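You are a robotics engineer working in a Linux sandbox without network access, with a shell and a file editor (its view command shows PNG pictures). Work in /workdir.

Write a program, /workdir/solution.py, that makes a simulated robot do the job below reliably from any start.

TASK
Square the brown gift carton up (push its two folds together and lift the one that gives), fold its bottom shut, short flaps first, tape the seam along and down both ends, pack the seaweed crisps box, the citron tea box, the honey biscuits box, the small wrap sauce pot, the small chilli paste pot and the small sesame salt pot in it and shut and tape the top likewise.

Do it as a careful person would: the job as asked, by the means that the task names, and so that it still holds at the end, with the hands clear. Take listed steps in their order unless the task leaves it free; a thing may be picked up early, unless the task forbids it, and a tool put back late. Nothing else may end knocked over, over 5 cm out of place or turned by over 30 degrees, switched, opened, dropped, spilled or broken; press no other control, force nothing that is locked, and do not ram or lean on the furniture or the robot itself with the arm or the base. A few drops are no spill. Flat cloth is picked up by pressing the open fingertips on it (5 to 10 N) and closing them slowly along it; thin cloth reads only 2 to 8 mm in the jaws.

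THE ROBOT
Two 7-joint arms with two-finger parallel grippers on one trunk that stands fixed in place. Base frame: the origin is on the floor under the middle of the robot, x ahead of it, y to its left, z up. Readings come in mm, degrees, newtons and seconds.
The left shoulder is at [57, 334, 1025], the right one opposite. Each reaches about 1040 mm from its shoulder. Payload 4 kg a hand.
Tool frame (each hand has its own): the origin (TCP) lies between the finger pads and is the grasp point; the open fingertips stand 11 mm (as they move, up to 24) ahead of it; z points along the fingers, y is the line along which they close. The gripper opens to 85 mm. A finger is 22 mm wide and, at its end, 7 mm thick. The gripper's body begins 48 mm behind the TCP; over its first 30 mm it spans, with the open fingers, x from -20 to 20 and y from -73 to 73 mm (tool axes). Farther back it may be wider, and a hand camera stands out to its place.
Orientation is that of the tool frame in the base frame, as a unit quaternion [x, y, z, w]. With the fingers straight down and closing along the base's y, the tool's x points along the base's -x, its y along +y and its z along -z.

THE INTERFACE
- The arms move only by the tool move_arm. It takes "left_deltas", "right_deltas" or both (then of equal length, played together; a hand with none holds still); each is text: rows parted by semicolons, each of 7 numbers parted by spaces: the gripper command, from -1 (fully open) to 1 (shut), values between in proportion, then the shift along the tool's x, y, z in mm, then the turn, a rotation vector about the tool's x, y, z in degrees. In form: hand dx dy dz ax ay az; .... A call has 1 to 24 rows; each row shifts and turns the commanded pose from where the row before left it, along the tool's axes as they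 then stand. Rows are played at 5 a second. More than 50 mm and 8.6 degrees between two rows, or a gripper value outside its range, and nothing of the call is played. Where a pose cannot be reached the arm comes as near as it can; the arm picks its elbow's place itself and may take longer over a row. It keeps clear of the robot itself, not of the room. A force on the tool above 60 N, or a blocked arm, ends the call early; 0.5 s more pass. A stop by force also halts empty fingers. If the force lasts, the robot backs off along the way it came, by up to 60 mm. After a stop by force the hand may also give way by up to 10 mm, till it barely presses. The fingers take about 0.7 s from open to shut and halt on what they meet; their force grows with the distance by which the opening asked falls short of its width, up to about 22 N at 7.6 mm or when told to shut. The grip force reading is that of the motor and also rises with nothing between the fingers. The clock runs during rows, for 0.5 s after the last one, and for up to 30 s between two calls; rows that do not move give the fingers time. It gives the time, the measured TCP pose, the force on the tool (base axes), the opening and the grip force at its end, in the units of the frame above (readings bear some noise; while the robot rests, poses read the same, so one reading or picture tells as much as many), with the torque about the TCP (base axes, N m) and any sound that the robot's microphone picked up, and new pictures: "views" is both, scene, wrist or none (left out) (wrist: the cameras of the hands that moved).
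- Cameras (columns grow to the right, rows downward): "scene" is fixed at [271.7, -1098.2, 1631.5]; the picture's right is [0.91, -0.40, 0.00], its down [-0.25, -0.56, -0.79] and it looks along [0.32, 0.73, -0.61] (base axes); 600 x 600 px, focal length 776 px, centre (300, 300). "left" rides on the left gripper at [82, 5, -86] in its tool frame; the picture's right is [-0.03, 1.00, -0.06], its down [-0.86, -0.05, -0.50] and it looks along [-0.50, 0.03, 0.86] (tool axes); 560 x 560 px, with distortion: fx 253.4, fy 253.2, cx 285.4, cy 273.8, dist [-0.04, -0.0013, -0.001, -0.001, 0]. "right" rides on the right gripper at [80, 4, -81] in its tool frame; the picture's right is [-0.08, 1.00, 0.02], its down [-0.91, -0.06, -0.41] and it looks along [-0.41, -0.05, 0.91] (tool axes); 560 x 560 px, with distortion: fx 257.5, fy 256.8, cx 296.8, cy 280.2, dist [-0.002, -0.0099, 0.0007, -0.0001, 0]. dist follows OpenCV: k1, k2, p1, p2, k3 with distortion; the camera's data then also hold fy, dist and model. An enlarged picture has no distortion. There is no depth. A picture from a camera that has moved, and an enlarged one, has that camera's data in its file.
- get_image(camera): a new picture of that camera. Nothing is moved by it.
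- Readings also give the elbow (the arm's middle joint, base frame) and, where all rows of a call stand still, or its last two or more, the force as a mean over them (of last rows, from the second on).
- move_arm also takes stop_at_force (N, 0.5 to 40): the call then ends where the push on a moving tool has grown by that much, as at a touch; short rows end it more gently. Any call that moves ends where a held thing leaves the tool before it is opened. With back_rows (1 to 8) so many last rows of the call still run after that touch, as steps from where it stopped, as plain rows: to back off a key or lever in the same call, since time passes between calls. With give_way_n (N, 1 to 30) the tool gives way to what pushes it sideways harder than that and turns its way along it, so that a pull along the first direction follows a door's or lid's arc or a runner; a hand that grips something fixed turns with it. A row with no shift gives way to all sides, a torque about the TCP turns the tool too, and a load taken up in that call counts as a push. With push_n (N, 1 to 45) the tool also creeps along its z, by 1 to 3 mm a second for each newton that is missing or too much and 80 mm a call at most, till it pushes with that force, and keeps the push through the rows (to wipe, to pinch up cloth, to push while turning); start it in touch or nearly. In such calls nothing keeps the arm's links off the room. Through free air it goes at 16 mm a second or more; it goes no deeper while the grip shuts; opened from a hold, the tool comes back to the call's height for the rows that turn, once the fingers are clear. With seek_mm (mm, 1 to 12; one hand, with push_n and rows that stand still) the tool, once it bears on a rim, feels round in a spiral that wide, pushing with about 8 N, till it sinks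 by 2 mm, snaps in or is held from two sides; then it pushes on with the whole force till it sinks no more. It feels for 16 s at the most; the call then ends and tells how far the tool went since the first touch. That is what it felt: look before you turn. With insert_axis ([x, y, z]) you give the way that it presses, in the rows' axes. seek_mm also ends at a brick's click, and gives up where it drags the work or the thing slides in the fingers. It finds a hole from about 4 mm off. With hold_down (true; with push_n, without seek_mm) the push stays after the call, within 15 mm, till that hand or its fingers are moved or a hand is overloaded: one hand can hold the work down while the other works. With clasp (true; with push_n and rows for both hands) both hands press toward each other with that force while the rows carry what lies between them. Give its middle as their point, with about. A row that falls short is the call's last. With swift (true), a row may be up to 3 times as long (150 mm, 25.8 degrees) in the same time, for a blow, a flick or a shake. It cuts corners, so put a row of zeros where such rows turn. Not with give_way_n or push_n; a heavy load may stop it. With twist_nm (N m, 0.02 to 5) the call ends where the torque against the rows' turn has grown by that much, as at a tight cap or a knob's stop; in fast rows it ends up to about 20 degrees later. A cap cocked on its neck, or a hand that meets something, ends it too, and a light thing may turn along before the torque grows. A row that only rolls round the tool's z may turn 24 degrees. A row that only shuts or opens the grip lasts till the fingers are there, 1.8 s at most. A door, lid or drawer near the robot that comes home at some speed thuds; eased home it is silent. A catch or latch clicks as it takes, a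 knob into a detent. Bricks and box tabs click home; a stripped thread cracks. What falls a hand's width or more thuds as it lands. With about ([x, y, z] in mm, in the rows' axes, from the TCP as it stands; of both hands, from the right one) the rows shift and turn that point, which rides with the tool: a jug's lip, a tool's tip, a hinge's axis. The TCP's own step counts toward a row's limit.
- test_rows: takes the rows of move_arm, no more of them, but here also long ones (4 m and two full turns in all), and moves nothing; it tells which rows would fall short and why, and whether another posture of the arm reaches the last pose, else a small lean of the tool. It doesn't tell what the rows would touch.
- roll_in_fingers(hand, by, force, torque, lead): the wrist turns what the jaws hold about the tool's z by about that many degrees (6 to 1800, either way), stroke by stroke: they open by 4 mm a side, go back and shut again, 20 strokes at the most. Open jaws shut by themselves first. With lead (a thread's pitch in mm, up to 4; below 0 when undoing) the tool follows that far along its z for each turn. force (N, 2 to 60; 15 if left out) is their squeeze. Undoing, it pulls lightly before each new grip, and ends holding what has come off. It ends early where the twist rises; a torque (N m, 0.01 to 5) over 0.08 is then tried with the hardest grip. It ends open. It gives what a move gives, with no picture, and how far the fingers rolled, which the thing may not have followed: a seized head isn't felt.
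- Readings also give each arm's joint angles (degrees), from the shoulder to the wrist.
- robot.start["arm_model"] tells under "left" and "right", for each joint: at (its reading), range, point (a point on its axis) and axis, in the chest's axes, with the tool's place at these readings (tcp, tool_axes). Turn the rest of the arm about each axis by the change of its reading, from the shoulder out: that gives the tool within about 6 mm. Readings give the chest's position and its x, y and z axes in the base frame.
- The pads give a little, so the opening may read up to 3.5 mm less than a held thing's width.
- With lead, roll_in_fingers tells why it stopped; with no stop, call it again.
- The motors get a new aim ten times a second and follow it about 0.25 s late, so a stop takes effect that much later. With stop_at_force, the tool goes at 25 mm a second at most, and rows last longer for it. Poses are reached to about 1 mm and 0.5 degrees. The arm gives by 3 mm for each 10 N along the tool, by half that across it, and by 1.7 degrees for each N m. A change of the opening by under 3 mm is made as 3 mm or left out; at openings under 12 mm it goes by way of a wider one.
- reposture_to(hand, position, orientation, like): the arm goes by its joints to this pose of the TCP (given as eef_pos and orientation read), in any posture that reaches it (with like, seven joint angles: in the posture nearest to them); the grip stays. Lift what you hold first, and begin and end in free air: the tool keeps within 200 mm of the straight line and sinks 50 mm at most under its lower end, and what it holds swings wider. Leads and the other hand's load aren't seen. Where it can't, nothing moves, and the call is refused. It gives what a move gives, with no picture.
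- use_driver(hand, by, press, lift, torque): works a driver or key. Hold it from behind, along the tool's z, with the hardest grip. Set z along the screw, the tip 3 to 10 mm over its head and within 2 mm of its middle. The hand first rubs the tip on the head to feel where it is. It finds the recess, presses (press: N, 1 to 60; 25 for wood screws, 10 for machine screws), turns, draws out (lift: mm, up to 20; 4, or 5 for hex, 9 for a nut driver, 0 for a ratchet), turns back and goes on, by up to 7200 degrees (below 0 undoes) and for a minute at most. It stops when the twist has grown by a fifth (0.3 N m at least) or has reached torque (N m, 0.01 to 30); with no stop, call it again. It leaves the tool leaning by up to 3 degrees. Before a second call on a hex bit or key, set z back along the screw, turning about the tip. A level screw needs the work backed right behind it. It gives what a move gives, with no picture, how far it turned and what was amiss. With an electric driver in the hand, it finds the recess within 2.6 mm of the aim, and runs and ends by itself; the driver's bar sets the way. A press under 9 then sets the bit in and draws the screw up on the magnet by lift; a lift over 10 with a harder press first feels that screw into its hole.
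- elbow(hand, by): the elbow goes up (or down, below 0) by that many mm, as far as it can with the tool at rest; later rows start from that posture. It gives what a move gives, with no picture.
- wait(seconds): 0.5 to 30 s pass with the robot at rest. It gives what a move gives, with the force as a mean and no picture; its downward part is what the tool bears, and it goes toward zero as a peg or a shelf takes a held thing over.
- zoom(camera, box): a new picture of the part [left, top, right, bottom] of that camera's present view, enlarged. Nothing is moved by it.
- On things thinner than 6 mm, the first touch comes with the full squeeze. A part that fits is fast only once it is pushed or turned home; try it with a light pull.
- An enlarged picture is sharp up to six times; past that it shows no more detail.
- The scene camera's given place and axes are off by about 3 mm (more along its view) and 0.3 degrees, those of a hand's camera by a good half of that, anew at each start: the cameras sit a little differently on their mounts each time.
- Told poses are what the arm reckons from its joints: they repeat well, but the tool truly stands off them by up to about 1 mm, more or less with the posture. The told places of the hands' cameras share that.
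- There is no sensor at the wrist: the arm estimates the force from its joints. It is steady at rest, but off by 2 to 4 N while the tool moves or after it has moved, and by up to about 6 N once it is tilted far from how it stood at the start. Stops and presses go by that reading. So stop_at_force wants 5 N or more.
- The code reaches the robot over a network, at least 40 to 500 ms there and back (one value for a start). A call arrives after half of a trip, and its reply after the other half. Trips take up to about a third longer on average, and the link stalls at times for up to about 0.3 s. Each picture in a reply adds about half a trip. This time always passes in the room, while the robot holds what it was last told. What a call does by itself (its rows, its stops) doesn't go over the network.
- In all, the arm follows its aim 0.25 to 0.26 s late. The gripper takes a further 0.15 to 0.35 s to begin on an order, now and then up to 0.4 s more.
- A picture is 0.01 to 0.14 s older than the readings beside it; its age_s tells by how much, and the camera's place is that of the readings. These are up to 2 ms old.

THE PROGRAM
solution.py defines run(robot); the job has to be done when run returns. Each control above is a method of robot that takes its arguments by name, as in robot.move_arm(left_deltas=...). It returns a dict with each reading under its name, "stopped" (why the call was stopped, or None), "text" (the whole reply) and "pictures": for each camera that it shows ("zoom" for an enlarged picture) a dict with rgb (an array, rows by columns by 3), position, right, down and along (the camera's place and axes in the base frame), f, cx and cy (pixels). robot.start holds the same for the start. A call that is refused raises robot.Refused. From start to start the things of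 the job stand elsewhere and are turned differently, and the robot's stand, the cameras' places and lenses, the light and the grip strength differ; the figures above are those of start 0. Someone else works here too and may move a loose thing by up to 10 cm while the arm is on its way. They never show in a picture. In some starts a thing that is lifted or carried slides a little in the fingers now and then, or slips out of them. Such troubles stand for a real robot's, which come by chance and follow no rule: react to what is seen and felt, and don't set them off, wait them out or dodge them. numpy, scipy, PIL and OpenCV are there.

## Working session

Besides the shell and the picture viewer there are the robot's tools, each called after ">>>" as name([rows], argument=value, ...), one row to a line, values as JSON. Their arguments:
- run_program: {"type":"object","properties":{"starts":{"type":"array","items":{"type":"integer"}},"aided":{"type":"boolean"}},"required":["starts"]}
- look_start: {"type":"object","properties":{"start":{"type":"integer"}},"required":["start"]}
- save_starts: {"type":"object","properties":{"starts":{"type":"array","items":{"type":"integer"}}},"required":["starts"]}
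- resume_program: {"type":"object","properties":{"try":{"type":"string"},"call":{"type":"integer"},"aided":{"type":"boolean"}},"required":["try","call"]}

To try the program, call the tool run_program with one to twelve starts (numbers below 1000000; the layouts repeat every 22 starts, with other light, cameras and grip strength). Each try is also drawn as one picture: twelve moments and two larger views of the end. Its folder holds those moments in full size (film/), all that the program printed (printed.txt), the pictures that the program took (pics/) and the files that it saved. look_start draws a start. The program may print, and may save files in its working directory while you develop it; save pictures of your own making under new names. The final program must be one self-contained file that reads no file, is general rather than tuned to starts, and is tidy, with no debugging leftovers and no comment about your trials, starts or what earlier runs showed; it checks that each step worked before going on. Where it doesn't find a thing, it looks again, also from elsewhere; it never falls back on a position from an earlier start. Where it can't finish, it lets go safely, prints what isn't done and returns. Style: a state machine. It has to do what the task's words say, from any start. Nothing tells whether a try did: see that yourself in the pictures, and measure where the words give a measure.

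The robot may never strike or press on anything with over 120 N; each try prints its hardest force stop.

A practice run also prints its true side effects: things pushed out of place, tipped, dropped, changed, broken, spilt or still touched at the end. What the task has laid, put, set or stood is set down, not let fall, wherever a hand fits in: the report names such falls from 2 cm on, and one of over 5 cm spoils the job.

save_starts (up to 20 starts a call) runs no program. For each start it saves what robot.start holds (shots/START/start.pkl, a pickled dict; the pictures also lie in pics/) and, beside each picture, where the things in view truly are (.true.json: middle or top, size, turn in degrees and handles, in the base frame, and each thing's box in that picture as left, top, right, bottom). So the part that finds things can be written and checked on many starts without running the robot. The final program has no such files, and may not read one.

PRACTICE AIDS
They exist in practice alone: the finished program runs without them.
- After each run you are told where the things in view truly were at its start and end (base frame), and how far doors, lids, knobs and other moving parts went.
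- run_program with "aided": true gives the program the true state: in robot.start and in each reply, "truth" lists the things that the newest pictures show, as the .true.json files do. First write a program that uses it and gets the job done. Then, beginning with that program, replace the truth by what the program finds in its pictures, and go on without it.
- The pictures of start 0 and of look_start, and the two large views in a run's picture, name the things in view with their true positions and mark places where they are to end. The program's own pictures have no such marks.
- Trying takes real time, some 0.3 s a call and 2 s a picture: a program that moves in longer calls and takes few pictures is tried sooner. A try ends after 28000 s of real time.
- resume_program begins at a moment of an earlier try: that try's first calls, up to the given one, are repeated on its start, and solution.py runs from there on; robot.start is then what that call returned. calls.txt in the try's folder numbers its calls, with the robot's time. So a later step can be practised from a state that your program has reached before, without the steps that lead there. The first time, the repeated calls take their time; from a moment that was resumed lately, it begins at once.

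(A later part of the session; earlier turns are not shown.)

```bash
cd /workdir && sed -n 260,352p src/f_job.py; cat src/e_bench.py
```

```text
        if merit < WORST_MERIT:
            raise Trouble('the hands have no room or reach to turn the carton')
        for choice, _ in plan[::-1]:
            self.reach(choice[0], way(*choice), 30, alone=choice[0] == 'right')
        self.confirm(before, *HANDS)
        self.guesses = [after]
        for part, step in ((slice(1, 2), 15), (slice(2, 3), 4), (slice(3, -3), 10), (slice(-3, -1), 4), (slice(-1, None), 15)):
            rig.move({choice[0]: way(*choice)[part] for choice, _ in plan}, step=step, twist=4)
        return 'inspect'

    # ---- folding the flaps

    def combing(self, side, along, tilt, roll):
        """Poses in which the open hand folds a flap with one finger, to end astride of it and the opposite one."""
        carton, poses = self.carton, []
        out = -carton.on_flap(side, 0, 0)[1]
        crease = np.cross(UP, out)
        axes = leaning(-crease, tilt, roll)
        corner = axes @ (-11 * np.clip(axes[2, 0] * 99, -1, 1), 0, fingertip(85)) + 42.5 * out
        last = 64 if side in SHORT_FLAPS else 39
        for angle in np.linspace(carton.angle[side], 90, 10):
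            radius = np.interp(angle, (0, 70), (62, last))
            poses.append((carton.on_flap(side, angle, radius)[0] + along * crease - corner, axes))
        return [shifted(poses[0], 90 * UP + 20 * out), shifted(poses[0], 20 * out)] + poses

    def fold_short_flaps(self):
        """Each hand folds one, so that the pushes cancel; the right hand then keeps both down."""
        rig, carton = self.rig, self.carton

        def poking(tilt, swing, roll):
            axes, poses = leaning(heading(carton.yaw + 180 + swing), tilt, roll), []
            for angle in np.linspace(carton.angle['left'], 90, 10):
                point, push = carton.on_flap('left', angle, np.interp(angle, (40, 90), (62, 42)))
                poses.append(touching(point + 15 * carton.axes[:, 1], axes, push))
            return [shifted(poses[0], 70 * UP - 70 * carton.axes[:, 0]), shifted(poses[0], -16 * carton.axes[:, 0])] + poses

        solids = self.solids(carton) + carton.sides(*LONG_FLAPS)
        right = self.plan('right', self.combing, (('right',), (15,), (8, 15, 2), (0, 180)), solids, width=85)
        self.reach('right', self.combing(*right), 85)
        left = self.plan('left', poking, ((62, 70, 54), (0, 12, 24), (0, 180, 90, 270)), solids + carton.sides('left')[:1],
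                         others=rig.swept('right', self.combing(*right)[:7], rig.posture('right')))
        self.reach('left', poking(*left), 0, alone=False)
        self.confirm(carton, *HANDS)
        paths = {'left': poking(*left), 'right': self.combing(*right)}
        rig.move({hand: paths[hand][1:2] for hand in HANDS})
        rig.move({hand: paths[hand][2:8] for hand in HANDS}, step=9)
        for hand in HANDS:
            rig.go(hand, *paths[hand][8:], shifted(paths[hand][-1], -3 * UP), step=9)
            carton.angle[hand] = 90
            self.expect(hand, paths[hand][-1], 'a short flap does not go down')
        rig.shift('left', 50 * UP - 90 * carton.axes[:, 0])
        return 'fold_long_flaps'

    def fold_long_flaps(self):
        """The left hand turns the near one in and holds the carton by it, while the right hand folds the far one."""
        rig, carton = self.rig, self.carton
        right, away, _ = carton.axes.T

        def pinching(lean, roll):
            poses = []
            for angle in steps(carton.angle['near'], 62, 8):
                point, push = carton.on_flap('near', angle, 62)
                up = np.cross(right, push)
                poses.append((point + push * CARD / 2 - 100 * right, frame(right * sind(lean) - up * cosd(lean), up) @ turn(UP, roll)))
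            return [backed(poses[0], 75)] + poses + [shifted(poses[-1], -45 * right), shifted(poses[-1], 40 * UP - 80 * right)]

        def hooking(along, tilt, swing, roll):
            axes, poses = leaning(heading(carton.yaw - 90 + swing), tilt, roll), []
            for angle in range(0, 91, 10):
                edge, push = carton.on_flap('far', angle, FLAP)[0], carton.on_flap('far', max(angle, tilt), 0)[1]
                below = np.interp(angle, (30, 90), (14, 42)) * np.cross(right, push)
                poses.append(touching(edge + below + along * right, axes, push))
            return [shifted(poses[0], 45 * UP + 12 * away), shifted(poses[0], 12 * away)] + poses

        pinch = self.plan('left', pinching, ((70, 78, 60, 86, 50), (0, 180)), self.solids(carton), others=rig.balls('right'))
        self.reach('left', pinching(*pinch), 40, alone=False)
        self.confirm(carton, *HANDS)
        rig.go('left', pinching(*pinch)[1], step=15)
        rig.jaws(left=0)
        rig.go('left', *pinching(*pinch)[2:-2], twist=4)
        carton.angle['near'] = 60
        rig.go('right', backed(rig.aim['right'], 120))
        ranges = (-30, 0), (25, 35, 45), (0, 25, -25), (0, 180)
        hook = self.plan('right', hooking, ranges, self.solids(carton) + carton.sides('near'), others=rig.balls('left'))
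        self.reach('right', hooking(*hook), 0, alone=False)
        rig.go('right', *hooking(*hook)[1:], hooking(40, *hook[1:])[-1], step=9)
        rig.bear('right', -UP, 8)
        rig.jaws(left=14)
        rig.go('left', *pinching(*pinch)[-2:], step=12)
        carton.angle.update(near=30, far=90)
        ranges = ('near',), (-62,), (42, 50, 34, 58), (180, 0)
        comb = self.plan('left', self.combing, ranges, self.solids(carton), width=85, others=rig.balls('right'))
        self.reach('left', self.combing(*comb), 85, alone=False)
# ---------------------------------------------------------------- the bench

def places_round(thing, reach, step, yaws):
    """Rows of (x, y, z, yaw) round a thing."""
    span = steps(-reach, reach, step)
    return np.array(list(product(thing.foot[0] + span, thing.foot[1] + span, thing.foot[2:], yaws)))


def at_places(balls, places):
    return carried(np.array(balls, float), places[:, :3], Rotation.from_rotvec(np.radians(places[:, 3:]) * UP).as_matrix())


def moved(thing, foot, yaw):
    thing = deepcopy(thing)
    thing.foot, thing.yaw = np.array(foot, float), yaw
    return thing


class Bench:
    """What stands on the table, and the ways of looking at it and reaching for it."""

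    def __init__(self, robot):
        self.rig = Rig(robot)
        self.table = self.sign = self.tray = self.gun = self.carton = None
        self.guesses, self.goods, self.packed, self.held = [], [], 0, {}

    def things(self):
        things = [self.table, self.sign, self.tray, self.gun, self.carton] + self.goods
        return [thing for thing in things if thing and thing not in self.held.values()]

    def solids(self, *but):
        """All that a hand has to keep off, with the guesses at how the carton stands since it was last seen."""
        things = self.things() + [self.carton.slot(i) for i in range(self.packed)] + self.guesses * (self.carton not in but)
        return [solid for thing in things if thing not in but for solid in thing.solids()]

    def inward(self, points):
        """How far the points lie inside the table's front edge."""
        return (points[..., :3] - self.table.foot) @ self.table.axes[:, 0]

    def strain(self, hand, wrists, places):
        """How far the worst of these places of the wrist lies outside an easy reach."""
        wrists = at_places(np.column_stack([wrists, np.zeros(len(wrists))]), places)[..., :3]
        distance = norm(wrists - self.rig.arm[hand].shoulder)
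        return np.abs(distance - np.clip(distance, 330, 680)).max(1)

    def homeward(self, hand, point, swing=0):
        return heading(yaw_of(self.rig.arm[hand].shoulder - point) + swing)

    def plan(self, hand, way, ranges, solids, **options):
        choice, merit = self.rig.best(hand, way, ranges, solids, **options)
        if merit < WORST_MERIT:
            raise Trouble('the %s hand has no room or reach for its work' % hand)
        return choice

    def reach(self, hand, poses, width=None, alone=True, others=None):
        """Bring the hand to the first of the poses; alone, the other hand makes way for it."""
        rig, other = self.rig, OTHER[hand]
        if alone and gap_to_balls(rig.swept(hand, poses), rig.balls(other)) < 70:
            self.park(other)
        if width is not None:
            rig.jaws(**{hand: width})
        rig.approach(hand, poses, self.solids(), others)

    def expect(self, hand, pose, complaint):
        if norm(self.rig.pose(hand)[0] - pose[0]) > 9:
            raise Trouble(complaint)

    def park(self, hand):
        rest = self.rig.arm[hand].shoulder + (380, -190 * SIDE[hand], 60), leaning(-X, 15)
        self.rig.approach(hand, [rest, rest], self.solids())

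    def withdraw(self, hand):
        """Draw the hand back from whatever it is near, the clearest way that the arm can go."""
        rig = self.rig
        position, axes = pose = rig.aim[hand] = rig.pose(hand)
        ways = unit([-axes[:, 2], UP - axes[:, 2], UP])
        balls = carried(rig.hand(hand), position + ways[:, None] * np.array([[0], [15], [40], [80], [130]]), axes)
        gaps = np.minimum(gap_to_solids(balls, self.solids()), gap_to_balls(balls, rig.balls(OTHER[hand])))
        if gaps[0, 0] < 25:
            ease = [rig.arm[hand].follow([pose, shifted(pose, 130 * way)], rig.posture(hand))[1][0] for way in ways]
            merit = np.minimum(gaps, 20).sum(1) + 0.5 * np.clip(ease, -20, 20)
            with suppress(Trouble):
                rig.shift(hand, 130 * ways[merit.argmax()], step=12)

    def gaze(self, hand, point, radius, swing=0, slants=(35, 25, 45, 12), alone=True):
        """Go and take a picture of what lies round the point."""
        def way(slant, more):
            toward = self.homeward(hand, point, swing + more)
            axes = leaning(toward, slant + 14)
            return [(point + 380 * (UP * cosd(slant) + toward * sind(slant)) - axes @ EYE, axes)] * 2

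        others = None if alone else self.rig.balls(OTHER[hand])
        choice = self.plan(hand, way, (slants, (0, 20, -20, 40, -40)), self.solids(), width=85, wanted=35, others=others)
        self.reach(hand, way(*choice), 85, alone)
        return self.rig.view(hand, point, radius)

    def screens(self, thing):
        """Solids that may hide the thing."""
        return self.carton.screens() if isinstance(thing, (Box, Pot, Gun)) else []

    def locate(self, guesses, hands=HANDS):
        """Look for a thing that may have been moved; of several guesses at it, gives the one that fits best."""
        views, first = [], guesses[0]
        for attempt, (reach, swing) in enumerate(((110, 15), (160, 45), (220, -25))):
            for hand in hands[::-1]:
                views.append(self.gaze(hand, first.middle(), first.RADIUS + reach - 50, SIDE[hand] * swing, alone=len(hands) > 1))
            found = deepcopy(guesses)
            for thing in found:
                thing.seek(views, reach, thing.SWING * (attempt + 1), screens=self.screens(thing))
                thing.refine(views)
            thing = max(found, key=lambda thing: thing.score + 0.03 * (thing is found[0]))
            if thing.score > thing.SURE:
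                return thing
        raise Trouble('the %s is not to be found' % first.NAME)

    def confirm(self, thing, *hands, rise=False):
        """A last look from close by: corrects the thing's place, unless it has been moved."""
        views = [self.rig.view(hand, thing.middle(), thing.RADIUS) for hand in hands]
        seen = deepcopy(thing)
        seen.seek(views, thing.RADIUS / 2, min(thing.SWING, 12), rise, self.screens(thing))
        shift, spin = seen.foot - thing.foot, (seen.yaw - thing.yaw) * bool(thing.SWING)
        if seen.score < thing.SURE / 2 or norm(shift) > 12 or abs(spin) > 8:
            raise Trouble('the %s is not where it was' % thing.NAME)
        trust = np.clip(25 * norm(shift) / thing.RADIUS, 0.4, 1) * (seen.score > thing.SURE)
        thing.foot, thing.yaw = thing.foot + trust * shift, thing.yaw + trust * spin

    def find_goods(self, views, kind, count, centre, reach, taken=()):
        """The best matches for goods of one kind, on the tray or beside it."""
        probe, found = kind(centre, 0), []
        places = places_round(probe, reach, 5, np.unique(steps(-kind.SWING, kind.SWING, 10)))
        places[:, 2] = self.floor(places)
        scores = probe.rate(views, places, probe.BLUR)
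        for _ in range(count + 5):
            for other in list(taken) + found:
                scores[norm(places[:, :2] - other.foot[:2]) < (40 if other.score > other.SURE else 12)] = -9
            place = places[scores.argmax()]
            found.append(kind(place[:3], place[3]))
            found[-1].settle(views, screens=self.screens(probe))
        return sorted((good for good in found if good.score > good.SURE), key=lambda good: -good.score)[:count]

    def find_all_goods(self, spots):
        """Look for the goods that are still to be packed: on the tray, round the given spots, then farther afield."""
        wanted = {Pot: max(3 - self.packed, 0), Box: min(6 - self.packed, 3)}
        around = [self.tray.foot + 150 * heading(yaw) for yaw in (-90, 0, 90)]
        self.goods = []
        for i, centre in enumerate([self.tray.foot, *spots, *around, self.tray.foot]):
            hand = 'left' if centre[1] > -200 else 'right'
            views = [self.gaze(hand, centre + 40 * UP, 190, 25 * (i % 3 - 1) * (i > 0), (20, 35, 50, 5))]
            for kind, count in wanted.items():
                missing = count - sum(isinstance(good, kind) for good in self.goods)
                self.goods += self.find_goods(views, kind, missing, centre, 130, self.goods) if missing else []
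            if len(self.goods) == sum(wanted.values()):
                return
        raise Trouble('not all goods are to be found')

    def floor(self, points):
        """The height at which a thing stands at each point."""
        on_tray = (np.abs((points[..., :3] - self.tray.foot) @ self.tray.axes)[..., :2] < (90, 125)).all(-1)
        return self.table.foot[2] + 4 * on_tray

    def take(self, hand, thing, width):
        """Grip the thing as firmly as it will bear; it then counts as part of the hand."""
        rig = self.rig
        if not (rig.nip(hand, width) if isinstance(thing, Box) else rig.squeeze(hand, width, 7 if isinstance(thing, Pot) else width)):
            rig.jaws(**{hand: min(85, max(width, rig.width(hand)) + 12)})
            raise Trouble('the %s is not properly between the fingers' % thing.NAME)
        position, axes = rig.aim[hand]
        self.held[hand] = thing
        rig.load[hand] = carried(thing.balls(), axes.T @ (thing.foot - position), axes.T @ thing.axes)

    def release(self, hand, width):
        self.rig.jaws(**{hand: width})
        self.rig.load[hand] = NO_BALLS
        self.held.pop(hand, None)
```

```bash
cd /workdir && cat src/c_sight.py src/d_things.py
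```

```text
# ---------------------------------------------------------------- sight

class View:
    """A picture without distortion, its camera, and a map of its edges that leaves out the robot."""

    def __init__(self, picture, robot_balls):
        self.rgb = picture['rgb'].astype(np.float32)
        self.eye = np.asarray(picture['position'], float)
        self.axes = np.column_stack([picture[key] for key in ('right', 'down', 'along')])
        self.focal, self.middle = picture['f'], np.array([picture['cx'], picture['cy']]) - 0.5
        rows, columns = self.rgb.shape[:2]
        pixels = np.stack(np.meshgrid(np.arange(2, columns, 5), np.arange(2, rows, 5)), -1)
        rays = unit(np.dstack([(pixels - self.middle) / self.focal, np.ones(pixels.shape[:2])])) @ self.axes.T
        to_ball, radius = robot_balls[:, :3] - self.eye, robot_balls[:, 3] + 5
        ahead = to_ball @ self.axes[:, 2] > 25
        hidden = (rays @ to_ball[ahead].T > np.sqrt(np.abs(norm(to_ball) ** 2 - radius ** 2))[ahead]).any(-1)
        self.free = cv2.resize((~hidden).astype(np.float32), (columns, rows))
        self.maps = {0: self.edge_map() * self.free[..., None]}

    def edge_map(self):
        """Each edge as a vector at twice the angle of its normal, of length up to 1 whatever its contrast."""
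        smooth = cv2.GaussianBlur(np.log(self.rgb + 40), (0, 0), 1.1)
        gx, gy = cv2.Sobel(smooth, -1, 1, 0, scale=1 / 8), cv2.Sobel(smooth, -1, 0, 1, scale=1 / 8)
        xx, xy, yy = (gx * gx).sum(2), (gx * gy).sum(2), (gy * gy).sum(2)
        scale = cv2.dilate(xx + yy, np.ones((5, 5))) + 12 * np.median(xx + yy) + 1e-4
        return np.dstack([(xx - yy) / scale, 2 * xy / scale])

    def pixel(self, points):
        local = (points - self.eye) @ self.axes
        return self.focal * local[..., :2] / np.maximum(local[..., 2:], 1e-2) + self.middle

    def read(self, image, points):
        """The image's values at the points; zero outside the picture."""
        pixels = np.clip(self.pixel(points), -9, 9999).astype(np.float32)
        values = cv2.remap(image, pixels.reshape(-1, pixels.shape[-2], 2), None, cv2.INTER_LINEAR)
        return values.reshape(points.shape[:-1] + image.shape[2:])

    def unhidden(self, points, solids):
        seen = np.ones(len(points), bool)
        for solid in solids:
            start, ray = (points - solid.centre) @ solid.axes, (self.eye - points) @ solid.axes + 1e-9
            a, b = (solid.half - 0.4 - start) / ray, (0.4 - solid.half - start) / ray
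            seen &= np.maximum(np.minimum(a, b).max(1), 0) > np.minimum(np.maximum(a, b).min(1), 1)
        return seen

    def match(self, points, directions, blur):
        """How well the picture bears out an edge at each point (-1 to 1), within about blur mm."""
        sigma = blur * self.focal / norm(points.reshape(-1, 3)[::7].mean(0) - self.eye)
        level = int(np.clip(np.round(2 * np.log2(sigma + 1e-3) + 1), 0, 10))
        if level not in self.maps:
            sigma = 2 ** ((level - 1) / 2)
            self.maps[level] = cv2.GaussianBlur(self.maps[0], (0, 0), sigma) * np.hypot(1, sigma / 2).item()
        edges = self.read(self.maps[level], points)
        dx, dy = np.moveaxis(self.pixel(points + directions) - self.pixel(points), -1, 0)
        agreement = (edges[..., 0] * (dy * dy - dx * dx) - edges[..., 1] * 2 * dx * dy) / (dx * dx + dy * dy + 1e-9)
        return np.tanh(1.3 * agreement)


def line(*corners, spacing=9):
    """Points along a chain of straight edges, each with its direction: rows of six numbers."""
    parts = []
    for a, b in zip(np.array(corners[:-1], float), np.array(corners[1:], float)):
        count = max(1, int(norm(b - a) / spacing))
        points = a + (b - a) * (np.arange(count)[:, None] + 0.5) / count
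        parts.append(np.hstack([points, np.tile(unit(b - a), (count, 1))]))
    return np.vstack(parts)


def circle(centre, radius, spacing=7):
    angles = np.linspace(0, 360, int(2 * np.pi * radius / spacing), endpoint=False)
    return np.array([(*(centre + radius * heading(a)), *heading(a + 90)) for a in angles])


def outline(solid, spacing=9):
    """The edges of a solid, but for very short ones."""
    parts = []
    for axis in np.flatnonzero(solid.half > 5):
        count = int(np.ceil(2 * solid.half[axis] / spacing))
        grid = np.array(list(product((2 * np.arange(count) + 1) / count - 1, (-1, 1), (-1, 1))))
        points = solid.centre + np.roll(grid, axis, 1) * solid.half @ solid.axes.T
        parts.append(np.hstack([points, np.tile(solid.axes[:, axis], (len(points), 1))]))
    return np.vstack(parts)


class Thing:
    """Something on the table: its foot point, its yaw, and its shape in its own upright frame."""
    NAME, RADIUS, SWING, BLUR, SURE = 'thing', 200, 30, 6, 0.2

    def __init__(self, foot, yaw):
        self.foot, self.yaw, self.angle, self.score = np.array(foot, float), float(yaw), {}, 0.0

    @property
    def axes(self):
        return turn(UP, self.yaw)

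    def at(self, x, y, z):
        return self.foot + self.axes @ (x, y, z)

    def middle(self):
        return np.mean([solid.centre for solid in self.solids()], 0)

    def shape(self):
        """Solids that hold the thing."""
        raise NotImplementedError

    def solids(self):
        return placed(self.shape(), self.foot, self.axes)

    def edges(self):
        return np.vstack([outline(solid) for solid in self.shape()])

    def screens(self):
        """Solids that hide its own edges."""
        return self.solids()

    def rate(self, views, places, blur, screens=()):
        """For each place (x, y, z, yaw), the share of the thing's edges that the views bear out."""
        edges, axes, screens = self.edges(), self.axes, self.screens() + list(screens)
        spins = Rotation.from_rotvec(np.radians(places[:, 3:]) * UP).as_matrix().transpose(0, 2, 1)
        total, seen, expected = np.zeros(len(places)), np.zeros(len(places)), 1
        for view in views:
            shown = edges[view.unhidden(self.foot + edges[:, :3] @ axes.T, screens)]
            shown = shown[np.random.default_rng(0).permutation(len(shown))[:max(70, 120000 // len(places))]]
            weights = norm(np.cross(unit(self.foot + shown[:, :3] @ axes.T - view.eye), shown[:, 3:] @ axes.T))
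            expected += weights.sum()
            for first in range(0, len(places) if len(shown) else 0, 4000):
                part = slice(first, first + 4000)
                points = shown[:, :3] @ spins[part] + places[part, None, :3]
                total[part] += view.match(points, shown[:, 3:] @ spins[part], blur) @ weights
                seen[part] += view.read(view.free, points) @ weights
        return total / (0.7 * seen + 0.3 * expected)

    def settle(self, views, blurs=(3, 1.5, 0.7), rise=False, screens=()):
        """Move the thing to where it fits best nearby; with rise, also up or down."""
        lever = np.radians(norm(self.edges()[:, :2]).max())
        moves = np.array(list(product((0, -1, 1), (0, -1, 1), (0, -1, 1) if rise else (0,), (0, -1 / lever, 1 / lever))))
        for blur in blurs:
            for _ in range(6):
                places = np.append(self.foot, self.yaw) + np.vstack([moves * blur / 3, moves * blur])
                scores = self.rate(views, places, blur, screens)
                best = scores.argmax()
                self.foot, self.yaw, self.score = places[best, :3], places[best, 3], scores[best]
                if best == 0:
                    break
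        return self.score

    def seek(self, views, reach, swing, rise=False, screens=()):
        """Search within reach (x, y) and swing of the thing's present place."""
        blur, lever = self.BLUR, np.radians(norm(self.edges()[:, :2]).mean())
        spans = [np.unique(steps(-r, r, 1.5 * blur)) for r in np.broadcast_to(reach, 2)]
        moves = np.array(list(product(*spans, (0,), np.unique(steps(-swing, swing, 1.7 * blur / lever)))))
        starts = [np.append(self.foot, self.yaw)]
        places = starts[0] + moves
        scores = self.rate(views, places, blur, screens)
        for _ in range(4):
            starts.append(places[scores.argmax()])
            scores[norm((places - starts[-1]) * (1, 1, 1, lever)) < 3 * blur] = -9
        fits = []
        for place in starts:
            self.foot, self.yaw = place[:3], place[3]
            self.settle(views, (0.6 * blur, 1.5), rise, screens)
            fits.append((self.score, self.foot, self.yaw))
        self.score, self.foot, self.yaw = max(fits, key=lambda fit: fit[0])
        return self.settle(views, (0.7,), rise, screens)

    def tune(self, views, name, values, blur=1.2, screens=()):
        """Set one of the thing's own angles to the value that fits best."""
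        scores = []
        for self.angle[name] in values:
            scores.append(self.rate(views, np.append(self.foot, self.yaw)[None], blur, screens)[0])
        self.angle[name] = values[int(np.argmax(scores))]
        return self.angle[name]

    def refine(self, views):
        """Fit the thing's own angles, if it has any."""


# ---------------------------------------------------------------- the things

CARD, FLAP = 3.5, 81
SHORT_FLAPS, LONG_FLAPS = ('left', 'right'), ('near', 'far')


class Table(Thing):
    """The table: its foot point lies on the front edge of its top, and x points inward."""
    NAME, BLUR = 'table', 4
    ends = ()

    def shape(self):
        """Beyond either end of the work, other furniture may rise above the top."""
        return [block((400, 0, -40), (800, 2400, 80))] + [block((200, y + 400 * np.sign(y), 0), (1600, 800, 440)) for y in self.ends]

    def screens(self):
        return []

    def edges(self):
        return line((0, -400, 0), (0, 550, 0), spacing=6)


class Tray(Thing):
    NAME, RADIUS, BLUR = 'tray', 170, 8

    def shape(self):
        return [block((0, 0, 2), (180, 250, 4))] + [block((87 * s, 0, 6), (6, 250, 12)) for s in (-1, 1)] + \
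               [block((0, 122 * s, 6), (180, 6, 12)) for s in (-1, 1)]

    def screens(self):
        return []

    def edges(self):
        return np.vstack([line((90 * s, -110, 12), (90 * s, 110, 12)) for s in (-1, 1)] +
                         [line((-75, 125 * s, 12), (75, 125 * s, 12)) for s in (-1, 1)])


class Sign(Thing):
    """The instruction board behind the work: x runs along its lower edge, y away from its reader."""
    NAME, BLUR, SLOPE = 'instruction board', 8, turn(X, -26)

    def shape(self):
        return [block(self.SLOPE @ (0, 40, 150), (425, 80, 300), self.SLOPE)]

    def screens(self):
        return []

    def edges(self):
        rules = [line((x, 0, 0), (x, 0, 0) + self.SLOPE @ (0, 0, 120)) for x in (-209, -103, 0, 103, 209)]
        return np.vstack(rules + [line((-210, 0, 1), (210, 0, 1), spacing=6)])


class Gun(Thing):
    """The tape gun on its side: x runs from its handle to its nose."""
    NAME, RADIUS, BLUR = 'tape gun', 170, 7
    ROLLER, ROLLER_RADIUS = np.array([141.5, -50.5, 32.0]), 12

    def shape(self):
        roll = [block((36, 10, 29), (105, 44, 58), turn(UP, yaw)) for yaw in (0, 45, 90, 135)]
        return roll + [block((-88, -16.5, 29), (130, 22, 34)), block((112, -32, 29), (84, 62, 58)),
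                       block((-20, -17, 2), (56, 50, 4))]

    def middle(self):
        return self.at(0, 0, 40)

    @staticmethod
    def grip(tilt):
        """The pose of a hand on the handle, in the gun's own frame; its camera looks along the handle."""
        return np.array([-42, -16.5, 36]), leaning(-X, tilt, 180)

    @staticmethod
    def seen_grip(view, pose, grip):
        """The grip as the hand's camera shows it: the gun's weight turns it in the fingers, and it may slide."""
        sides = np.vstack([line(*[(x - 170, y, 38.5) for x in np.geomspace(30, 135, 21)]) for y in (-27.5, -5.5)])
        ends = [line((x, y, z), (x, y + 11, z), spacing=1) for x, y, z in ((-153, -22, 22), (-23, -22, 44), (-38, 10, 0))]
        edges = np.vstack([sides, *ends, circle((36, 10, 5), 52.5, 2)[50:75]])
        points = edges[:, :3] - grip[0]
        inward = -np.sign(points) * Y * (np.arange(len(edges)) < len(sides))[:, None]
        red = np.clip(2 * np.log((view.rgb[..., 0] + 5) / (view.rgb[..., 1] + 5)), 0.6, 1.8)
        slips = np.array(list(product(steps(-4, 14, 3), (1,), steps(-6, 2, 2), (0,), steps(-14, 14, 1), (-1, 0, 1))))
        nudges = np.array(list(product(*[{0, -size, size} for size in (1, 0.7, 1, 0, 0.6, 0.4)])))
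        to_base = grip[1] @ pose[1].T
        for blur in np.geomspace(1.2, 0.25, 7):
            spins = Rotation.from_rotvec(np.radians(slips[:, 3:])).as_matrix().transpose(0, 2, 1)
            inside, rim, outside = (pose[0] + ((points + s * blur * inward) @ spins + slips[:, None, :3]) @ to_base for s in (1, 0, -1))
            scores = view.read(red, inside) - view.read(red, outside) + view.match(rim, edges[:, 3:] @ spins @ to_base, blur)
            scores = scores.mean(1) - 0.006 * norm(slips)
            slip, spin = slips[scores.argmax()], spins[scores.argmax()]
            slips = np.vstack(slips[np.argsort(-scores)[:int(25 * blur)], None] + blur * nudges)
        Gun.note = slip, scores.max(), rim[scores.argmax()]
        if scores.max() < 0.35 or abs(slip[4]) > 12:
            raise Trouble('the tape gun has turned too far in the fingers')
        return grip[0] - spin @ slip[:3], spin @ grip[1]

    def way_down(self, grip, cant):
        """The way to that pose; for more reach, the hand may cant sideways a little."""
        pose = self.at(*grip[0]), self.axes @ turn(X, cant) @ grip[1]
        return [shifted(pose, 110 * UP), pose]

    def balls(self):
        """They leave room for the nose to droop."""
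        rim = [(*((36, 10, z) + 38 * heading(a)), 15) for a in range(0, 360, 30) for z in (15, 43)]
        nose = [(x, y, z, 12) for x, y in (self.ROLLER[:2], (120, -30), (98, -30)) for z in (-50, -20, 12, 46)]
        return np.array(rim + nose + [(x, -16.5, 29, 17) for x in (-140, -115, -90, -65)])

    def screens(self):
        return []

    def edges(self):
        handle = line((-151, -27, 43), (-25, -27, 43), (-25, -6, 43), (-151, -6, 43), (-151, -27, 43), spacing=5)
        return np.vstack([handle, circle((36, 10, 55), 52.5), circle((36, 10, 55), 37), circle((141.5, -50.5, 57), 12, 4)])


class Box(Thing):
    """One of the three boxes. A grip is a width and the yaws toward which the hand may lean with it."""
    NAME, RADIUS, SWING, BLUR, SURE, HEIGHT = 'box', 70, 90, 3, 0.3, 36
    GRIPS = ((46, (0, 180)), (72, (90, 270)))

    def shape(self):
        return [block((0, 0, 18), (72, 46, 36))]

    def balls(self):
        return np.array([(x, y, z, 9) for x in (-29, 0, 29) for y in (-16, 16) for z in (9, 27)], float)

    def edges(self):
        return line(*[(36 * x, 23 * y, 36) for x, y in ((1, 1), (1, -1), (-1, -1), (-1, 1), (1, 1))], spacing=3)


class Pot(Thing):
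    """One of the three pots."""
    NAME, RADIUS, SWING, BLUR, SURE, HEIGHT = 'pot', 60, 0, 3, 0.3, 36
    GRIPS = ((54, range(0, 360, 18)),)

    def shape(self):
        return [block((0, 0, 18), (53, 14, 36), turn(UP, yaw)) for yaw in range(0, 180, 45)]

    def balls(self):
        return np.array([(*(18 * heading(a) + z * UP), 9) for a in range(0, 360, 45) for z in (9, 27)])

    def edges(self):
        return circle((0, 0, 36), 27, spacing=3)


class FlatCarton(Thing):
    """The folded carton: x runs from its left fold to its right one, y toward its top flaps."""
    NAME, RADIUS, BLUR = 'flat carton', 230, 8

    def shape(self):
        return [block((0, 0, 6), (370, 252, 12))]

    def screens(self):
        return []

    def edges(self):
        parts = [line((-185, -42, 6), (-185, 42, 6)), line((185, -45, 12), (185, 45, 12))]
        for s in (-1, 1):
            parts.append(line((-182.5, 45 * s, 7), (-182.5, 123 * s, 7), (-27.5, 123 * s, 12.5), (-27.5, 45 * s, 12.5)))
            parts.append(line((-22.5, 47 * s, 12.5), (-22.5, 126.5 * s, 12.5), (182.5, 126.5 * s, 12.5), (182.5, 47 * s, 12.5)))
        return np.vstack(parts)


class Carton(Thing):
    """The opened carton: x runs from its left wall to its right one.

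    It stands with its working end up, or lies with that end toward the robot. Its angles are that of its
    corners and those of the flaps at the working end (0 is open, 90 shut); sealed says that this end has
    been taped, floored that the other one has.
    """
    NAME, RADIUS, SURE = 'carton', 190, 0.25

    def __init__(self, foot, yaw, corner=90, lying=True, floored=False):
        super().__init__(foot, yaw)
        self.lying, self.floored, self.sealed = lying, floored, False
        self.angle = dict.fromkeys(SHORT_FLAPS + LONG_FLAPS, 0)
        self.angle['corner'] = corner

    def height(self):
        """Height of the middle of the four walls."""
        if self.lying:
            return 80 * sind(self.angle['corner']) + CARD
        return 47 if self.floored else 126

    def middle(self):
        return self.at(0, 0, self.height())

    def top(self, x=0, y=0, z=0):
        """A point measured from the middle of the standing carton's shut upper end."""
        return self.at(x, y, self.height() + 47 + z)

    def slot(self, number):
        """A good at its place in the carton: a row of pots, and a row of boxes on top of them."""
        layer, index = divmod(number, 3)
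        kind, spacing = ((Pot, 58), (Box, 53))[layer]
        return kind(self.at((0, -1, 1)[index] * spacing, 0, (1, 2, 2)[index] * CARD + layer * Pot.HEIGHT), self.yaw + 90)

    def wall(self, side):
        """Middle, outward normal, length and height of a wall, measured from the middle of the four."""
        across, sign = heading(self.angle['corner']), 1 if side in ('right', 'far') else -1
        if side in SHORT_FLAPS:
            normal = sign * np.array([across[1], -across[0], 0])
            return sign * 105 * X + normal * CARD / 2, normal, 160, 83.2
        return sign * (80 * across + Y * CARD / 2), sign * Y, 210, 90.6

    def on_flap(self, side, angle, radius):
        """A point on the middle line of an upper flap's outer face, and the way that folds the flap."""
        middle, normal, _, height = self.wall(side)
        out, face = UP * cosd(angle) - normal * sind(angle), normal * cosd(angle) + UP * sind(angle)
        return self.middle() + self.axes @ (middle + UP * height / 2 + radius * out + face * CARD / 2), -self.axes @ face

    def panels(self, side):
        """A wall, its flap at the working end and its flap at the other end."""
        middle, normal, length, height = self.wall(side)
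        along = np.array([-normal[1], normal[0], 0])
        solids = [block(middle, (CARD, length, height), np.column_stack([normal, along, UP]))]
        for end, angle in ((UP, self.angle[side]), (-UP, 90 * self.floored)):
            out, face = end * cosd(angle) - normal * sind(angle), normal * cosd(angle) + end * sind(angle)
            solids.append(block(middle + end * height / 2 + out * FLAP / 2, (CARD, length - 5, FLAP), np.column_stack([face, along, out])))
        return placed(solids, self.height() * UP, np.column_stack([X, UP, -Y]) if self.lying else np.eye(3))

    def shape(self):
        return [solid for side in SHORT_FLAPS + LONG_FLAPS for solid in self.panels(side)]

    def edges(self):
        """The edges of the panels, but for creases that lie too flat to show."""
        top = self.height() + 47.5
        parts = [line((-108, y, top), (108, y, top)) for y in (-25, 25) if self.sealed]
        for side in SHORT_FLAPS + LONG_FLAPS:
            wall, *flaps = self.panels(side)
            edges = outline(wall, 13)
            height = (edges[:, :3] - wall.centre) @ wall.axes[:, 2] / wall.half[2]
            parts.append(edges[((height < 0.99) | (self.angle[side] > 25)) & ((height > -0.99) | self.floored)])
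            for flap in flaps:
                edges = outline(flap)
                parts.append(edges[(edges[:, :3] - flap.centre) @ flap.axes[:, 2] > 1 - FLAP / 2])
        return np.vstack(parts)

    def sides(self, *sides):
        return placed([solid for side in sides for solid in self.panels(side)], self.foot, self.axes)

    def balls(self):
        points = np.vstack([outline(solid, 38) for solid in self.shape()])[::4, :3]
        return np.column_stack([points, np.full(len(points), CARD)])

    def refine(self, views):
        for swing in (15, 4, 2):
            self.tune(views, 'corner', self.angle['corner'] + np.linspace(-swing, swing, 9), max(swing / 5, 1))
            for side in SHORT_FLAPS + LONG_FLAPS:
                if self.angle[side] < 85:
                    step = swing / 2 if self.angle[side] > 12 else min(swing / 2, 2)
                    self.tune(views, side, self.angle[side] + step * np.array([0, -1, 1, -2, 2]), max(step / 3, 1.2))
            self.settle(views, (max(swing / 5, 1), 1))

    def tape_contrast(self, views):
        """For spots along the seam and down both ends, how much they differ in colour from the card on either side."""
        spots = [((x, 0), (8, 0), UP) for x in steps(-92, 92, 21)]
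        spots += [((108.5 * s, -depth), (0, 3), s * self.axes[:, 0]) for s in (-1, 1) for depth in (13, 32)]
        for middle, spread, normal in spots:
            rows, contrasts = np.linspace(np.subtract(middle, spread), np.add(middle, spread), 7), [0]
            points = np.array([[self.top(x, y + dy, z) for x, z in rows for dy in steps(-10, 10, 2)] for y in (0, -43, 43)])
            for view in views:
                if unit(view.eye - points[0, 0]) @ normal > 0.15:
                    colours = np.median(np.log(view.read(view.rgb, points) + 5), 1)
                    contrasts.append(norm(colours[1:] - colours[0]).min())
            yield max(contrasts)

    def let_go(self):
        """Flaps that nothing holds spring back by about half; short ones stay down under a long one."""
        covered = max(self.angle[side] for side in LONG_FLAPS) > 25
        for side in () if self.sealed else LONG_FLAPS if covered else SHORT_FLAPS:
            self.angle[side] *= 0.58 if self.angle[side] > 59 else 1
```

```bash
cd /workdir && cat src/b_robot.py
```

```text
# ---------------------------------------------------------------- the robot

EYE = np.array([81, 4, -83])
NO_BALLS = np.empty((0, 4))
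WORST_MERIT = -70


def fingertip(width):
    """How far the fingertips stand ahead of the TCP at this opening."""
    return np.sqrt(57.15 ** 2 - (width / 2 - 5) ** 2) - 32.6


def touching(point, axes, push, width=0):
    """The pose in which the fingertips, centred on the point, reach just as far as it along the push."""
    lead = 11 * abs(axes[:, 0] @ push) + (width / 2 + 7) * abs(axes[:, 1] @ push)
    return point - lead * push - fingertip(width) * axes[:, 2], axes


def hand_balls(width):
    """Balls that fill the gripper, its camera and the wrist, in the tool frame."""
    pad, tip = width / 2, fingertip(width)
    knuckle, joint = np.array([pad + 25, tip - 50]), np.array([55 + pad / 6, -63 - 0.565 * pad])
    half = [(x, pad + 3.5, tip - 3.5, 3.5) for x in (-7.5, 7.5)]
    half += [(x, pad + 6.5, tip - back, 6.5) for x in (-4.5, 4.5) for back in (12, 22, 32)]
    half += [(x, *place, 8) for x in (-7, 7) for place in np.linspace(knuckle, joint, 4)]
    half += [(0, pad + 14, tip - 44, 11), (0, 18, -68, 20), (0, 35, -85, 20), (45, 20, -156, 28)]
    half += [(-41, 8, -94, 13), (-41, 8, -112, 13)]
    middle = [(0, 0, -108, 38), (85, 0, -101, 22), (62, 0, -132, 18), (58, 0, -156, 24)]
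    middle += [(0, 0, -back, 47) for back in (150, 190, 230, 270)]
    return np.array(half + [(x, -y, z, r) for x, y, z, r in half] + middle, float)


class Arm:
    """Kinematics of one arm; postures are rows of joint angles in radians."""

    def __init__(self, model, chest):
        self.rest = np.radians(model['at'])
        self.low, self.high = np.radians(model['range']).T
        self.low[:3], self.high[[0, 2]] = np.radians([-130, -30, -140]), np.radians([130, 140])
        self.points, self.tcp = np.array(model['point']) + chest, np.array(model['tcp']) + chest
        self.axes, self.shoulder = unit(model['axis']), self.points[1]
        self.tool = Rotation.from_matrix(np.array(model['tool_axes']).T).as_matrix()
        self.cross = np.array([np.cross(np.eye(3), axis) for axis in self.axes])

    def stretch(self, pose):
        """By how much the wrist would lie beyond the arm's reach."""
        return norm(pose[0] - 310 * pose[1][..., 2] - self.shoulder) - 728

    def forward(self, postures):
        """Tool positions, tool rotations, joint places and joint axes."""
        change = (np.atleast_2d(postures) - self.rest)[..., None, None]
        spins = np.eye(3) + np.sin(change) * self.cross + (1 - np.cos(change)) * (self.cross @ self.cross)
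        rotation, offset = np.tile(np.eye(3), (len(change), 1, 1)), 0.0
        places, axes = np.empty((2, len(change), 7, 3))
        for i in range(7):
            places[:, i], axes[:, i] = rotation @ self.points[i] + offset, rotation @ self.axes[i]
            rotation = rotation @ spins[:, i]
            offset = places[:, i] - rotation @ self.points[i]
        return rotation @ self.tcp + offset, rotation @ self.tool, places, axes

    def solve(self, postures, pose, rounds):
        """Draw the postures to the pose; gives them and how far each falls short."""
        for left in range(rounds, -1, -1):
            tool, rotation, places, axes = self.forward(postures)
            spin = Rotation.from_matrix(pose[1] @ rotation.transpose(0, 2, 1)).as_rotvec()
            error = np.hstack([(pose[0] - tool) / 300, spin])
            if not left or norm(error).max() < 1e-3:
                return postures, 300 * norm(error)
            jacobian = np.concatenate([np.cross(axes, tool[:, None] - places) / 300, axes], 2)
            damped = jacobian.transpose(0, 2, 1) @ jacobian + 2e-3 * np.eye(6)
            move = (jacobian @ np.linalg.solve(damped, error[..., None]))[..., 0]
            postures = postures + move * np.minimum(1, 0.5 / (np.abs(move).max(1, keepdims=True) + 1e-9))

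    def ease(self, postures, short, flipped=False):
        """Degrees to spare before a joint's end, a stretched elbow, a locked wrist or a low elbow."""
        spare = np.degrees(np.minimum(postures - self.low, self.high - postures)).min(1)
        elbow_height = self.forward(postures)[2][:, 3, 2] - self.shoulder[2]
        bends = np.degrees(np.abs(postures))
        wrist = np.hypot(np.where(flipped, 0, bends[:, 5]), 0.25 * (bends[:, 4] - 90))
        spare = np.min([spare, bends[:, 3] - 15, wrist + 3, (elbow_height + 40) / 6], 0)
        return np.where(short < 3, np.minimum(spare, 30), -50 - short)

    def follow(self, poses, seeds=None):
        """Ways of the joints through the poses, and the ease of each, the easiest first."""
        if seeds is None:
            seeds = np.random.default_rng(0).uniform([-1.5, .2, -1.5, .5, -3, -2, -3], [1.5, 1.4, 1.5, 2.2, 3, 2, 3], (90, 7))
        postures, short = self.solve(np.atleast_2d(seeds), poses[0], 35)
        postures = (postures + np.pi) % (2 * np.pi) - np.pi
        ease = self.ease(postures, short)
        keep = np.argsort(-ease)[:max(1, (ease > 0).sum())]
        ways, ease = [postures[keep]], ease[keep]
        for pose in fill_in([poses], 50, 14)[0]:
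            postures, short = self.solve(ways[-1], pose, 5)
            ways.append(postures)
            ease = np.minimum(ease, self.ease(postures, short, postures[:, 5] * ways[-2][:, 5] < 0))
        order = np.argsort(-ease)
        return np.stack(ways, 1)[order], ease[order]

    def balls(self, postures, hand):
        """Balls that fill the arm and the hand at each posture."""
        tool, rotation, places, _ = self.forward(postures)
        links = np.concatenate([np.linspace(places[:, a], places[:, b], 7, axis=1) for a, b in ((1, 3), (3, 5))], 1)
        links = np.concatenate([links, np.full(links.shape[:2] + (1,), 56.0)], 2)
        return np.concatenate([links, carried(hand, tool, rotation)], 1)


class Rig:
    """The two arms: what they were told, what they read, and how they get about."""

    def __init__(self, robot):
        self.robot, self.start, self.reading = robot, robot.start, dict(robot.start)
        chest = np.array(robot.start['chest position'])
        self.arm = {h: Arm(robot.start['arm_model'][h], chest) for h in HANDS}
        self.trunk = block(chest - 500 * UP, (300, 900, 960))
        self.aim = {h: self.pose(h) for h in HANDS}
        self.opening = {h: self.width(h) for h in HANDS}
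        self.load = dict.fromkeys(HANDS, NO_BALLS)

    def call(self, name, **arguments):
        reply = getattr(self.robot, name)(**arguments)
        self.reading.update(reply)
        return reply

    def pose(self, hand):
        rotation = Rotation.from_quat(self.reading[hand + '_orientation']).as_matrix()
        return np.array(self.reading[hand + '_eef_pos'], float), rotation

    def posture(self, hand):
        return np.radians(self.reading[hand + '_joint angles'])

    def width(self, hand):
        return float(np.clip(self.reading[hand + '_width'], 0, 85))

    def force(self, hand):
        return np.array(self.reading[hand + '_wrist_force'], float)

    def lag(self, hand, point=np.zeros(3)):
        """How far a point of the tool is held back from its aim: a fine measure of contact."""
        (position, axes), (aim, aim_axes) = self.pose(hand), self.aim[hand]
        return position + axes @ point - aim - aim_axes @ point

    def hand(self, hand):
        return np.vstack([hand_balls(self.width(hand)), self.load[hand]])

    def balls(self, hand):
        return self.arm[hand].balls(self.posture(hand), self.hand(hand))[0]

    def swept(self, hand, poses, seeds=None):
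        """Balls that fill the arm all along the poses."""
        way = self.arm[hand].follow(poses, seeds)[0][0]
        picks = np.unique(np.linspace(0, len(way) - 1, 6).astype(int))
        return self.arm[hand].balls(way[picks], self.hand(hand)).reshape(-1, 4)

    def move(self, paths, step=25, twist=7, rest=0, stop_at_force=None):
        """Lead the hands through their lists of poses, by at most step and twist a row.

        With stop_at_force it tells whether the move ended at a touch; any other early end is a Trouble.
        """
        filled = fill_in([[self.aim[h]] + list(path) for h, path in paths.items()], step, twist)
        paths = {hand: path + path[-1:] * rest for hand, path in zip(paths, filled)}
        while any(paths.values()):
            arguments = {hand + '_deltas': self.rows(hand, path[:24]) for hand, path in paths.items()}
            reply = self.call('move_arm', **arguments, **({'stop_at_force': stop_at_force} if stop_at_force else {}))
            why, played = reply['stopped'] or ('out of reach' in reply['text'] and 'a pose was out of reach'), 24
            if why:
                touched, aims = 'as was asked' in why, dict(self.aim)
                self.aim.update({h: self.pose(h) for h in (paths if touched else HANDS)})
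                if touched:
                    return True
                self.heed(why, [h for h in HANDS if h + ' hand' in why])
                played, count = int(re.search(r'\d+|$', why).group() or 24), max(map(len, paths.values()))
                paths = {hand: paths.get(hand, [aims[hand]] * count) for hand in HANDS}
                played = min(played, count - 1)
            paths = {hand: path[played:] for hand, path in paths.items()}
        return False

    def heed(self, why, hands):
        """Raise a stop as a Trouble, unless fingers that only rested on something have lost touch with it."""
        if 'held thing' not in why:
            raise Trouble(why)
        for hand in hands:
            if len(self.load[hand]):
                self.load[hand] = NO_BALLS
                raise Trouble('the %s hand has lost what it held' % hand)

    def rows(self, hand, poses):
        """The text that leads the hand's aim through the poses."""
        changes = map(pose_change, [self.aim[hand]] + poses, poses)
        self.aim[hand] = poses[-1]
        return ';'.join(' '.join('%.4f' % value for value in (1 - self.opening[hand] / 42.5, *shift, *spin)) for shift, spin in changes)

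    def go(self, hand, *poses, **options):
        return self.move({hand: poses}, **options)

    def shift(self, hand, offset, **options):
        return self.go(hand, shifted(self.aim[hand], offset), **options)

    def touch(self, hand, offset, force=7):
        """Feel along the offset; gives the pose at the touch."""
        if not self.shift(hand, offset, step=2.5, stop_at_force=force):
            raise Trouble('the %s hand felt nothing where it should have' % hand)
        return self.pose(hand)

    def creep(self, hand, pose):
        """Go to the pose, but stop short at anything that is in the way."""
        if self.go(hand, pose, step=5, stop_at_force=9):
            raise Trouble('the %s hand met something on its way' % hand)

    def bear(self, hand, push, depth, point=np.zeros(3)):
        """Push on till the tool is held back by that depth (one or two newtons a millimetre) or the thing yields."""
        held = -np.inf
        for _ in range(7):
            before, held = held, -self.lag(hand, point) @ push
            if abs(depth - held) < 1 or 0.6 * depth < held < before + 0.2 < depth:
                return
            self.shift(hand, (depth - held) * push, step=3)
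        raise Trouble('the %s hand finds nothing to press on' % hand)

    def jaws(self, **widths):
        widths = {h: width for h, width in widths.items() if abs(width - self.opening[h]) > 0.5}
        if widths:
            self.opening.update(widths)
            self.move({h: [self.aim[h]] for h in widths})

    def nip(self, hand, width):
        """Close lightly on something frail: much more than a millimetre under its width the jaws would crush it."""
        for squeeze in (0.6, 0.8, 1):
            self.jaws(**{hand: width + 4})
            self.jaws(**{hand: width - squeeze})
            if self.reading[hand + '_gripper_force'] > 0.35:
                return True
        return False

    def squeeze(self, hand, width, by):
        """Ask for less than the width; tells whether the fingers were halted near it."""
        self.jaws(**{hand: width - by})
        return abs(self.width(hand) - width) < 5.5

    def room(self, hand, postures, solids):
        """The arm's distances from each solid, the trunk and the other arm: a column for each posture."""
        balls = self.arm[hand].balls(postures, self.hand(hand))
        trunk = gap_to_solids(balls[:, 5:], [self.trunk]) + 20
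        return np.vstack([gaps_to_solids(balls, solids), trunk, gap_to_balls(balls, self.balls(OTHER[hand])) - 10])

    def best(self, hand, way, ranges, solids, width=0, wanted=12, others=None, fussy=2):
        """The arguments for way() that give the clearest and easiest poses, and their merit (0 at best).

        Each range lists the values of one argument, the preferred ones first.
        """
        arm, rated = self.arm[hand], []
        balls = np.vstack([hand_balls(width), self.load[hand]])
        for ranked in product(*map(enumerate, ranges)):
            ranks, choice = zip(*ranked)
            poses = way(*choice)
            if max(map(arm.stretch, poses)) < 0:
                swept = carried(balls, *map(np.array, zip(*poses[:1] + fill_in([poses], 15, 10)[0])))
                gap = gap_to_solids(swept, solids).min()
                gap = gap if others is None else min(gap, gap_to_balls(swept, others).min() - 10)
                rated.append((2 * min(gap - wanted, 0) + 8 * min(gap, 0) - fussy * sum(ranks), choice, poses))
        winner = None, -np.inf
        for merit, choice, poses in sorted(rated, key=lambda entry: -entry[0])[:25]:
            if merit > max(winner[1] + 1, -90):
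                ways, ease = arm.follow(poses)
                if others is not None and ease[0] > 0:
                    ease = [min(e, gap_to_balls(arm.balls(w[::2], NO_BALLS), others).min() - 15) for w, e in zip(ways, ease)]
                merit += min(max(ease) - 18, 0)
                if max(ease) > 1 and merit > winner[1]:
                    winner = choice, merit
        return winner

    def approach(self, hand, poses, solids, others=None):
        """Bring the hand to the first pose, in a posture from which it can go through the others."""
        arm, now = self.arm[hand], self.posture(hand)
        ways, ease = arm.follow(poses)
        ways, ease = ways[ease > 0], ease[ease > 0]
        others = self.balls(OTHER[hand]) if others is None else others
        if len(ways):
            room = np.array([gap_to_balls(arm.balls(way[::2], NO_BALLS), others).min() for way in ways])
            elbow = np.array([arm.forward(way)[2][:, 3, 2].min() for way in ways])
            merit = np.minimum(ease, 22) + np.minimum(room, 70) / 2 + elbow / 40
            merit -= 2.5 * np.abs(ways[:, 0] - now).max(1) + np.abs(ways[:, 0, 4])
            for margin, i in product((30, 12), np.argsort(-merit)[:9:3]):
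                way = self.free_way(hand, now, ways[i, 0], solids, margin)
                if way is not None:
                    return self.travel(hand, way, poses[0])
        raise Trouble('the %s hand finds no free way to its work' % hand)

    def free_way(self, hand, start, goal, solids, margin):
        """Postures that lead from start to goal and keep the margin, except close to either end."""
        arm, ends = self.arm[hand], np.array([start, goal])
        room_at_ends = self.room(hand, ends, solids)

        def leg(a, b):
            return np.linspace(a, b, 3 + int(np.abs(a - b).max() / 0.06))

        def clear(postures):
            needed = (room_at_ends[:, None] - 3 + 2 * margin * np.abs(postures[:, None] - ends).max(2)).min(2)
            return (self.room(hand, postures, solids) >= np.minimum(needed, margin)).all(0)

        scatter = np.random.default_rng(0).normal(size=(120, 7)) * np.linspace(0, 0.7, 120)[:, None]
        shares = np.resize((0.5, 0.5, 0.1, 0.9), 120)[:, None]
        vias = np.clip(start + shares * (goal - start) + scatter, arm.low + 0.1, arm.high - 0.1)
        firsts, lasts = [], []
        for via in vias[clear(vias)]:
            first, last = clear(leg(start, via)).all(), clear(leg(via, goal)).all()
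            if first and last:
                return np.vstack([leg(start, via)[:-1], leg(via, goal)])
            firsts, lasts = firsts + [via] * int(first), lasts + [via] * int(last)
        for a, b in product(firsts[:6], lasts[:6]):
            if clear(leg(a, b)).all():
                return np.vstack([leg(start, a)[:-1], leg(a, b)[:-1], leg(b, goal)])
        return None

    def travel(self, hand, way, pose):
        """Go along a way of the joints to the pose; a piece that the robot refuses is halved."""
        tool, rotation = self.arm[hand].forward(way)[:2]
        tool[-1], rotation[-1] = pose
        here, stops = 0, list(self.waypoints(way, tool))
        while stops:
            i = stops[0]
            try:
                reply = self.call('reposture_to', hand=hand, position=tool[i].tolist(), like=np.degrees(way[i]).tolist(),
                                  orientation=Rotation.from_matrix(rotation[i]).as_quat().tolist())
                self.aim[hand] = self.pose(hand) if reply['stopped'] else (tool[i], rotation[i])
                if reply['stopped']:
                    self.heed(reply['stopped'], [hand])
                    continue
            except self.robot.Refused:
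                if i - here > 3:
                    stops.insert(0, (here + i) // 2)
                    continue
                self.go(hand, *zip(tool[here + 1:i + 1], rotation[here + 1:i + 1]))
            here = stops.pop(0)

    @staticmethod
    def waypoints(way, tool):
        """Cut a way into pieces that are straight for the joints and nearly so for the tool."""
        first = 0
        for i in range(2, len(way)):
            bend = np.abs(np.linspace(way[first], way[i], i + 1 - first) - way[first:i + 1]).max()
            stray = norm(np.linspace(tool[first], tool[i], i + 1 - first) - tool[first:i + 1]).max()
            sag = min(tool[first, 2], tool[i, 2]) - tool[first:i + 1, 2].min()
            if bend > 0.01 or stray > 140 or sag > 30:
                first = i - 1
                yield first
        yield len(way) - 1

    def view(self, hand, centre=None, radius=0, masked=True):
        """A picture from the hand's camera, enlarged to what lies within the radius of the centre."""
        lens = self.start['pictures'][hand]
        box = [0, 0, *lens['rgb'].shape[1::-1]]
        if centre is not None:
            position, axes = self.pose(hand)
            start = Rotation.from_quat(self.start[hand + '_orientation']).as_matrix()
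            ray = start @ axes.T @ (centre - position) + self.start[hand + '_eef_pos'] - lens['position']
            depth = max(ray @ lens['along'], 1)
            half = int(np.clip(lens['f'] * radius * norm(ray) / depth ** 2, 50, box[2] / 2))
            spot = lens['f'] * np.array([ray @ lens['right'], ray @ lens['down']]) / depth + (lens['cx'], lens['cy'])
            column, row = np.clip(spot, half, box[2] - half).astype(int).tolist()
            box = [column - half, row - half, column + half, row + half]
        picture = self.call('zoom', camera=hand, box=box)['pictures']['zoom']
        return View(picture, np.vstack([self.balls(h) for h in HANDS]) if masked else NO_BALLS)
```

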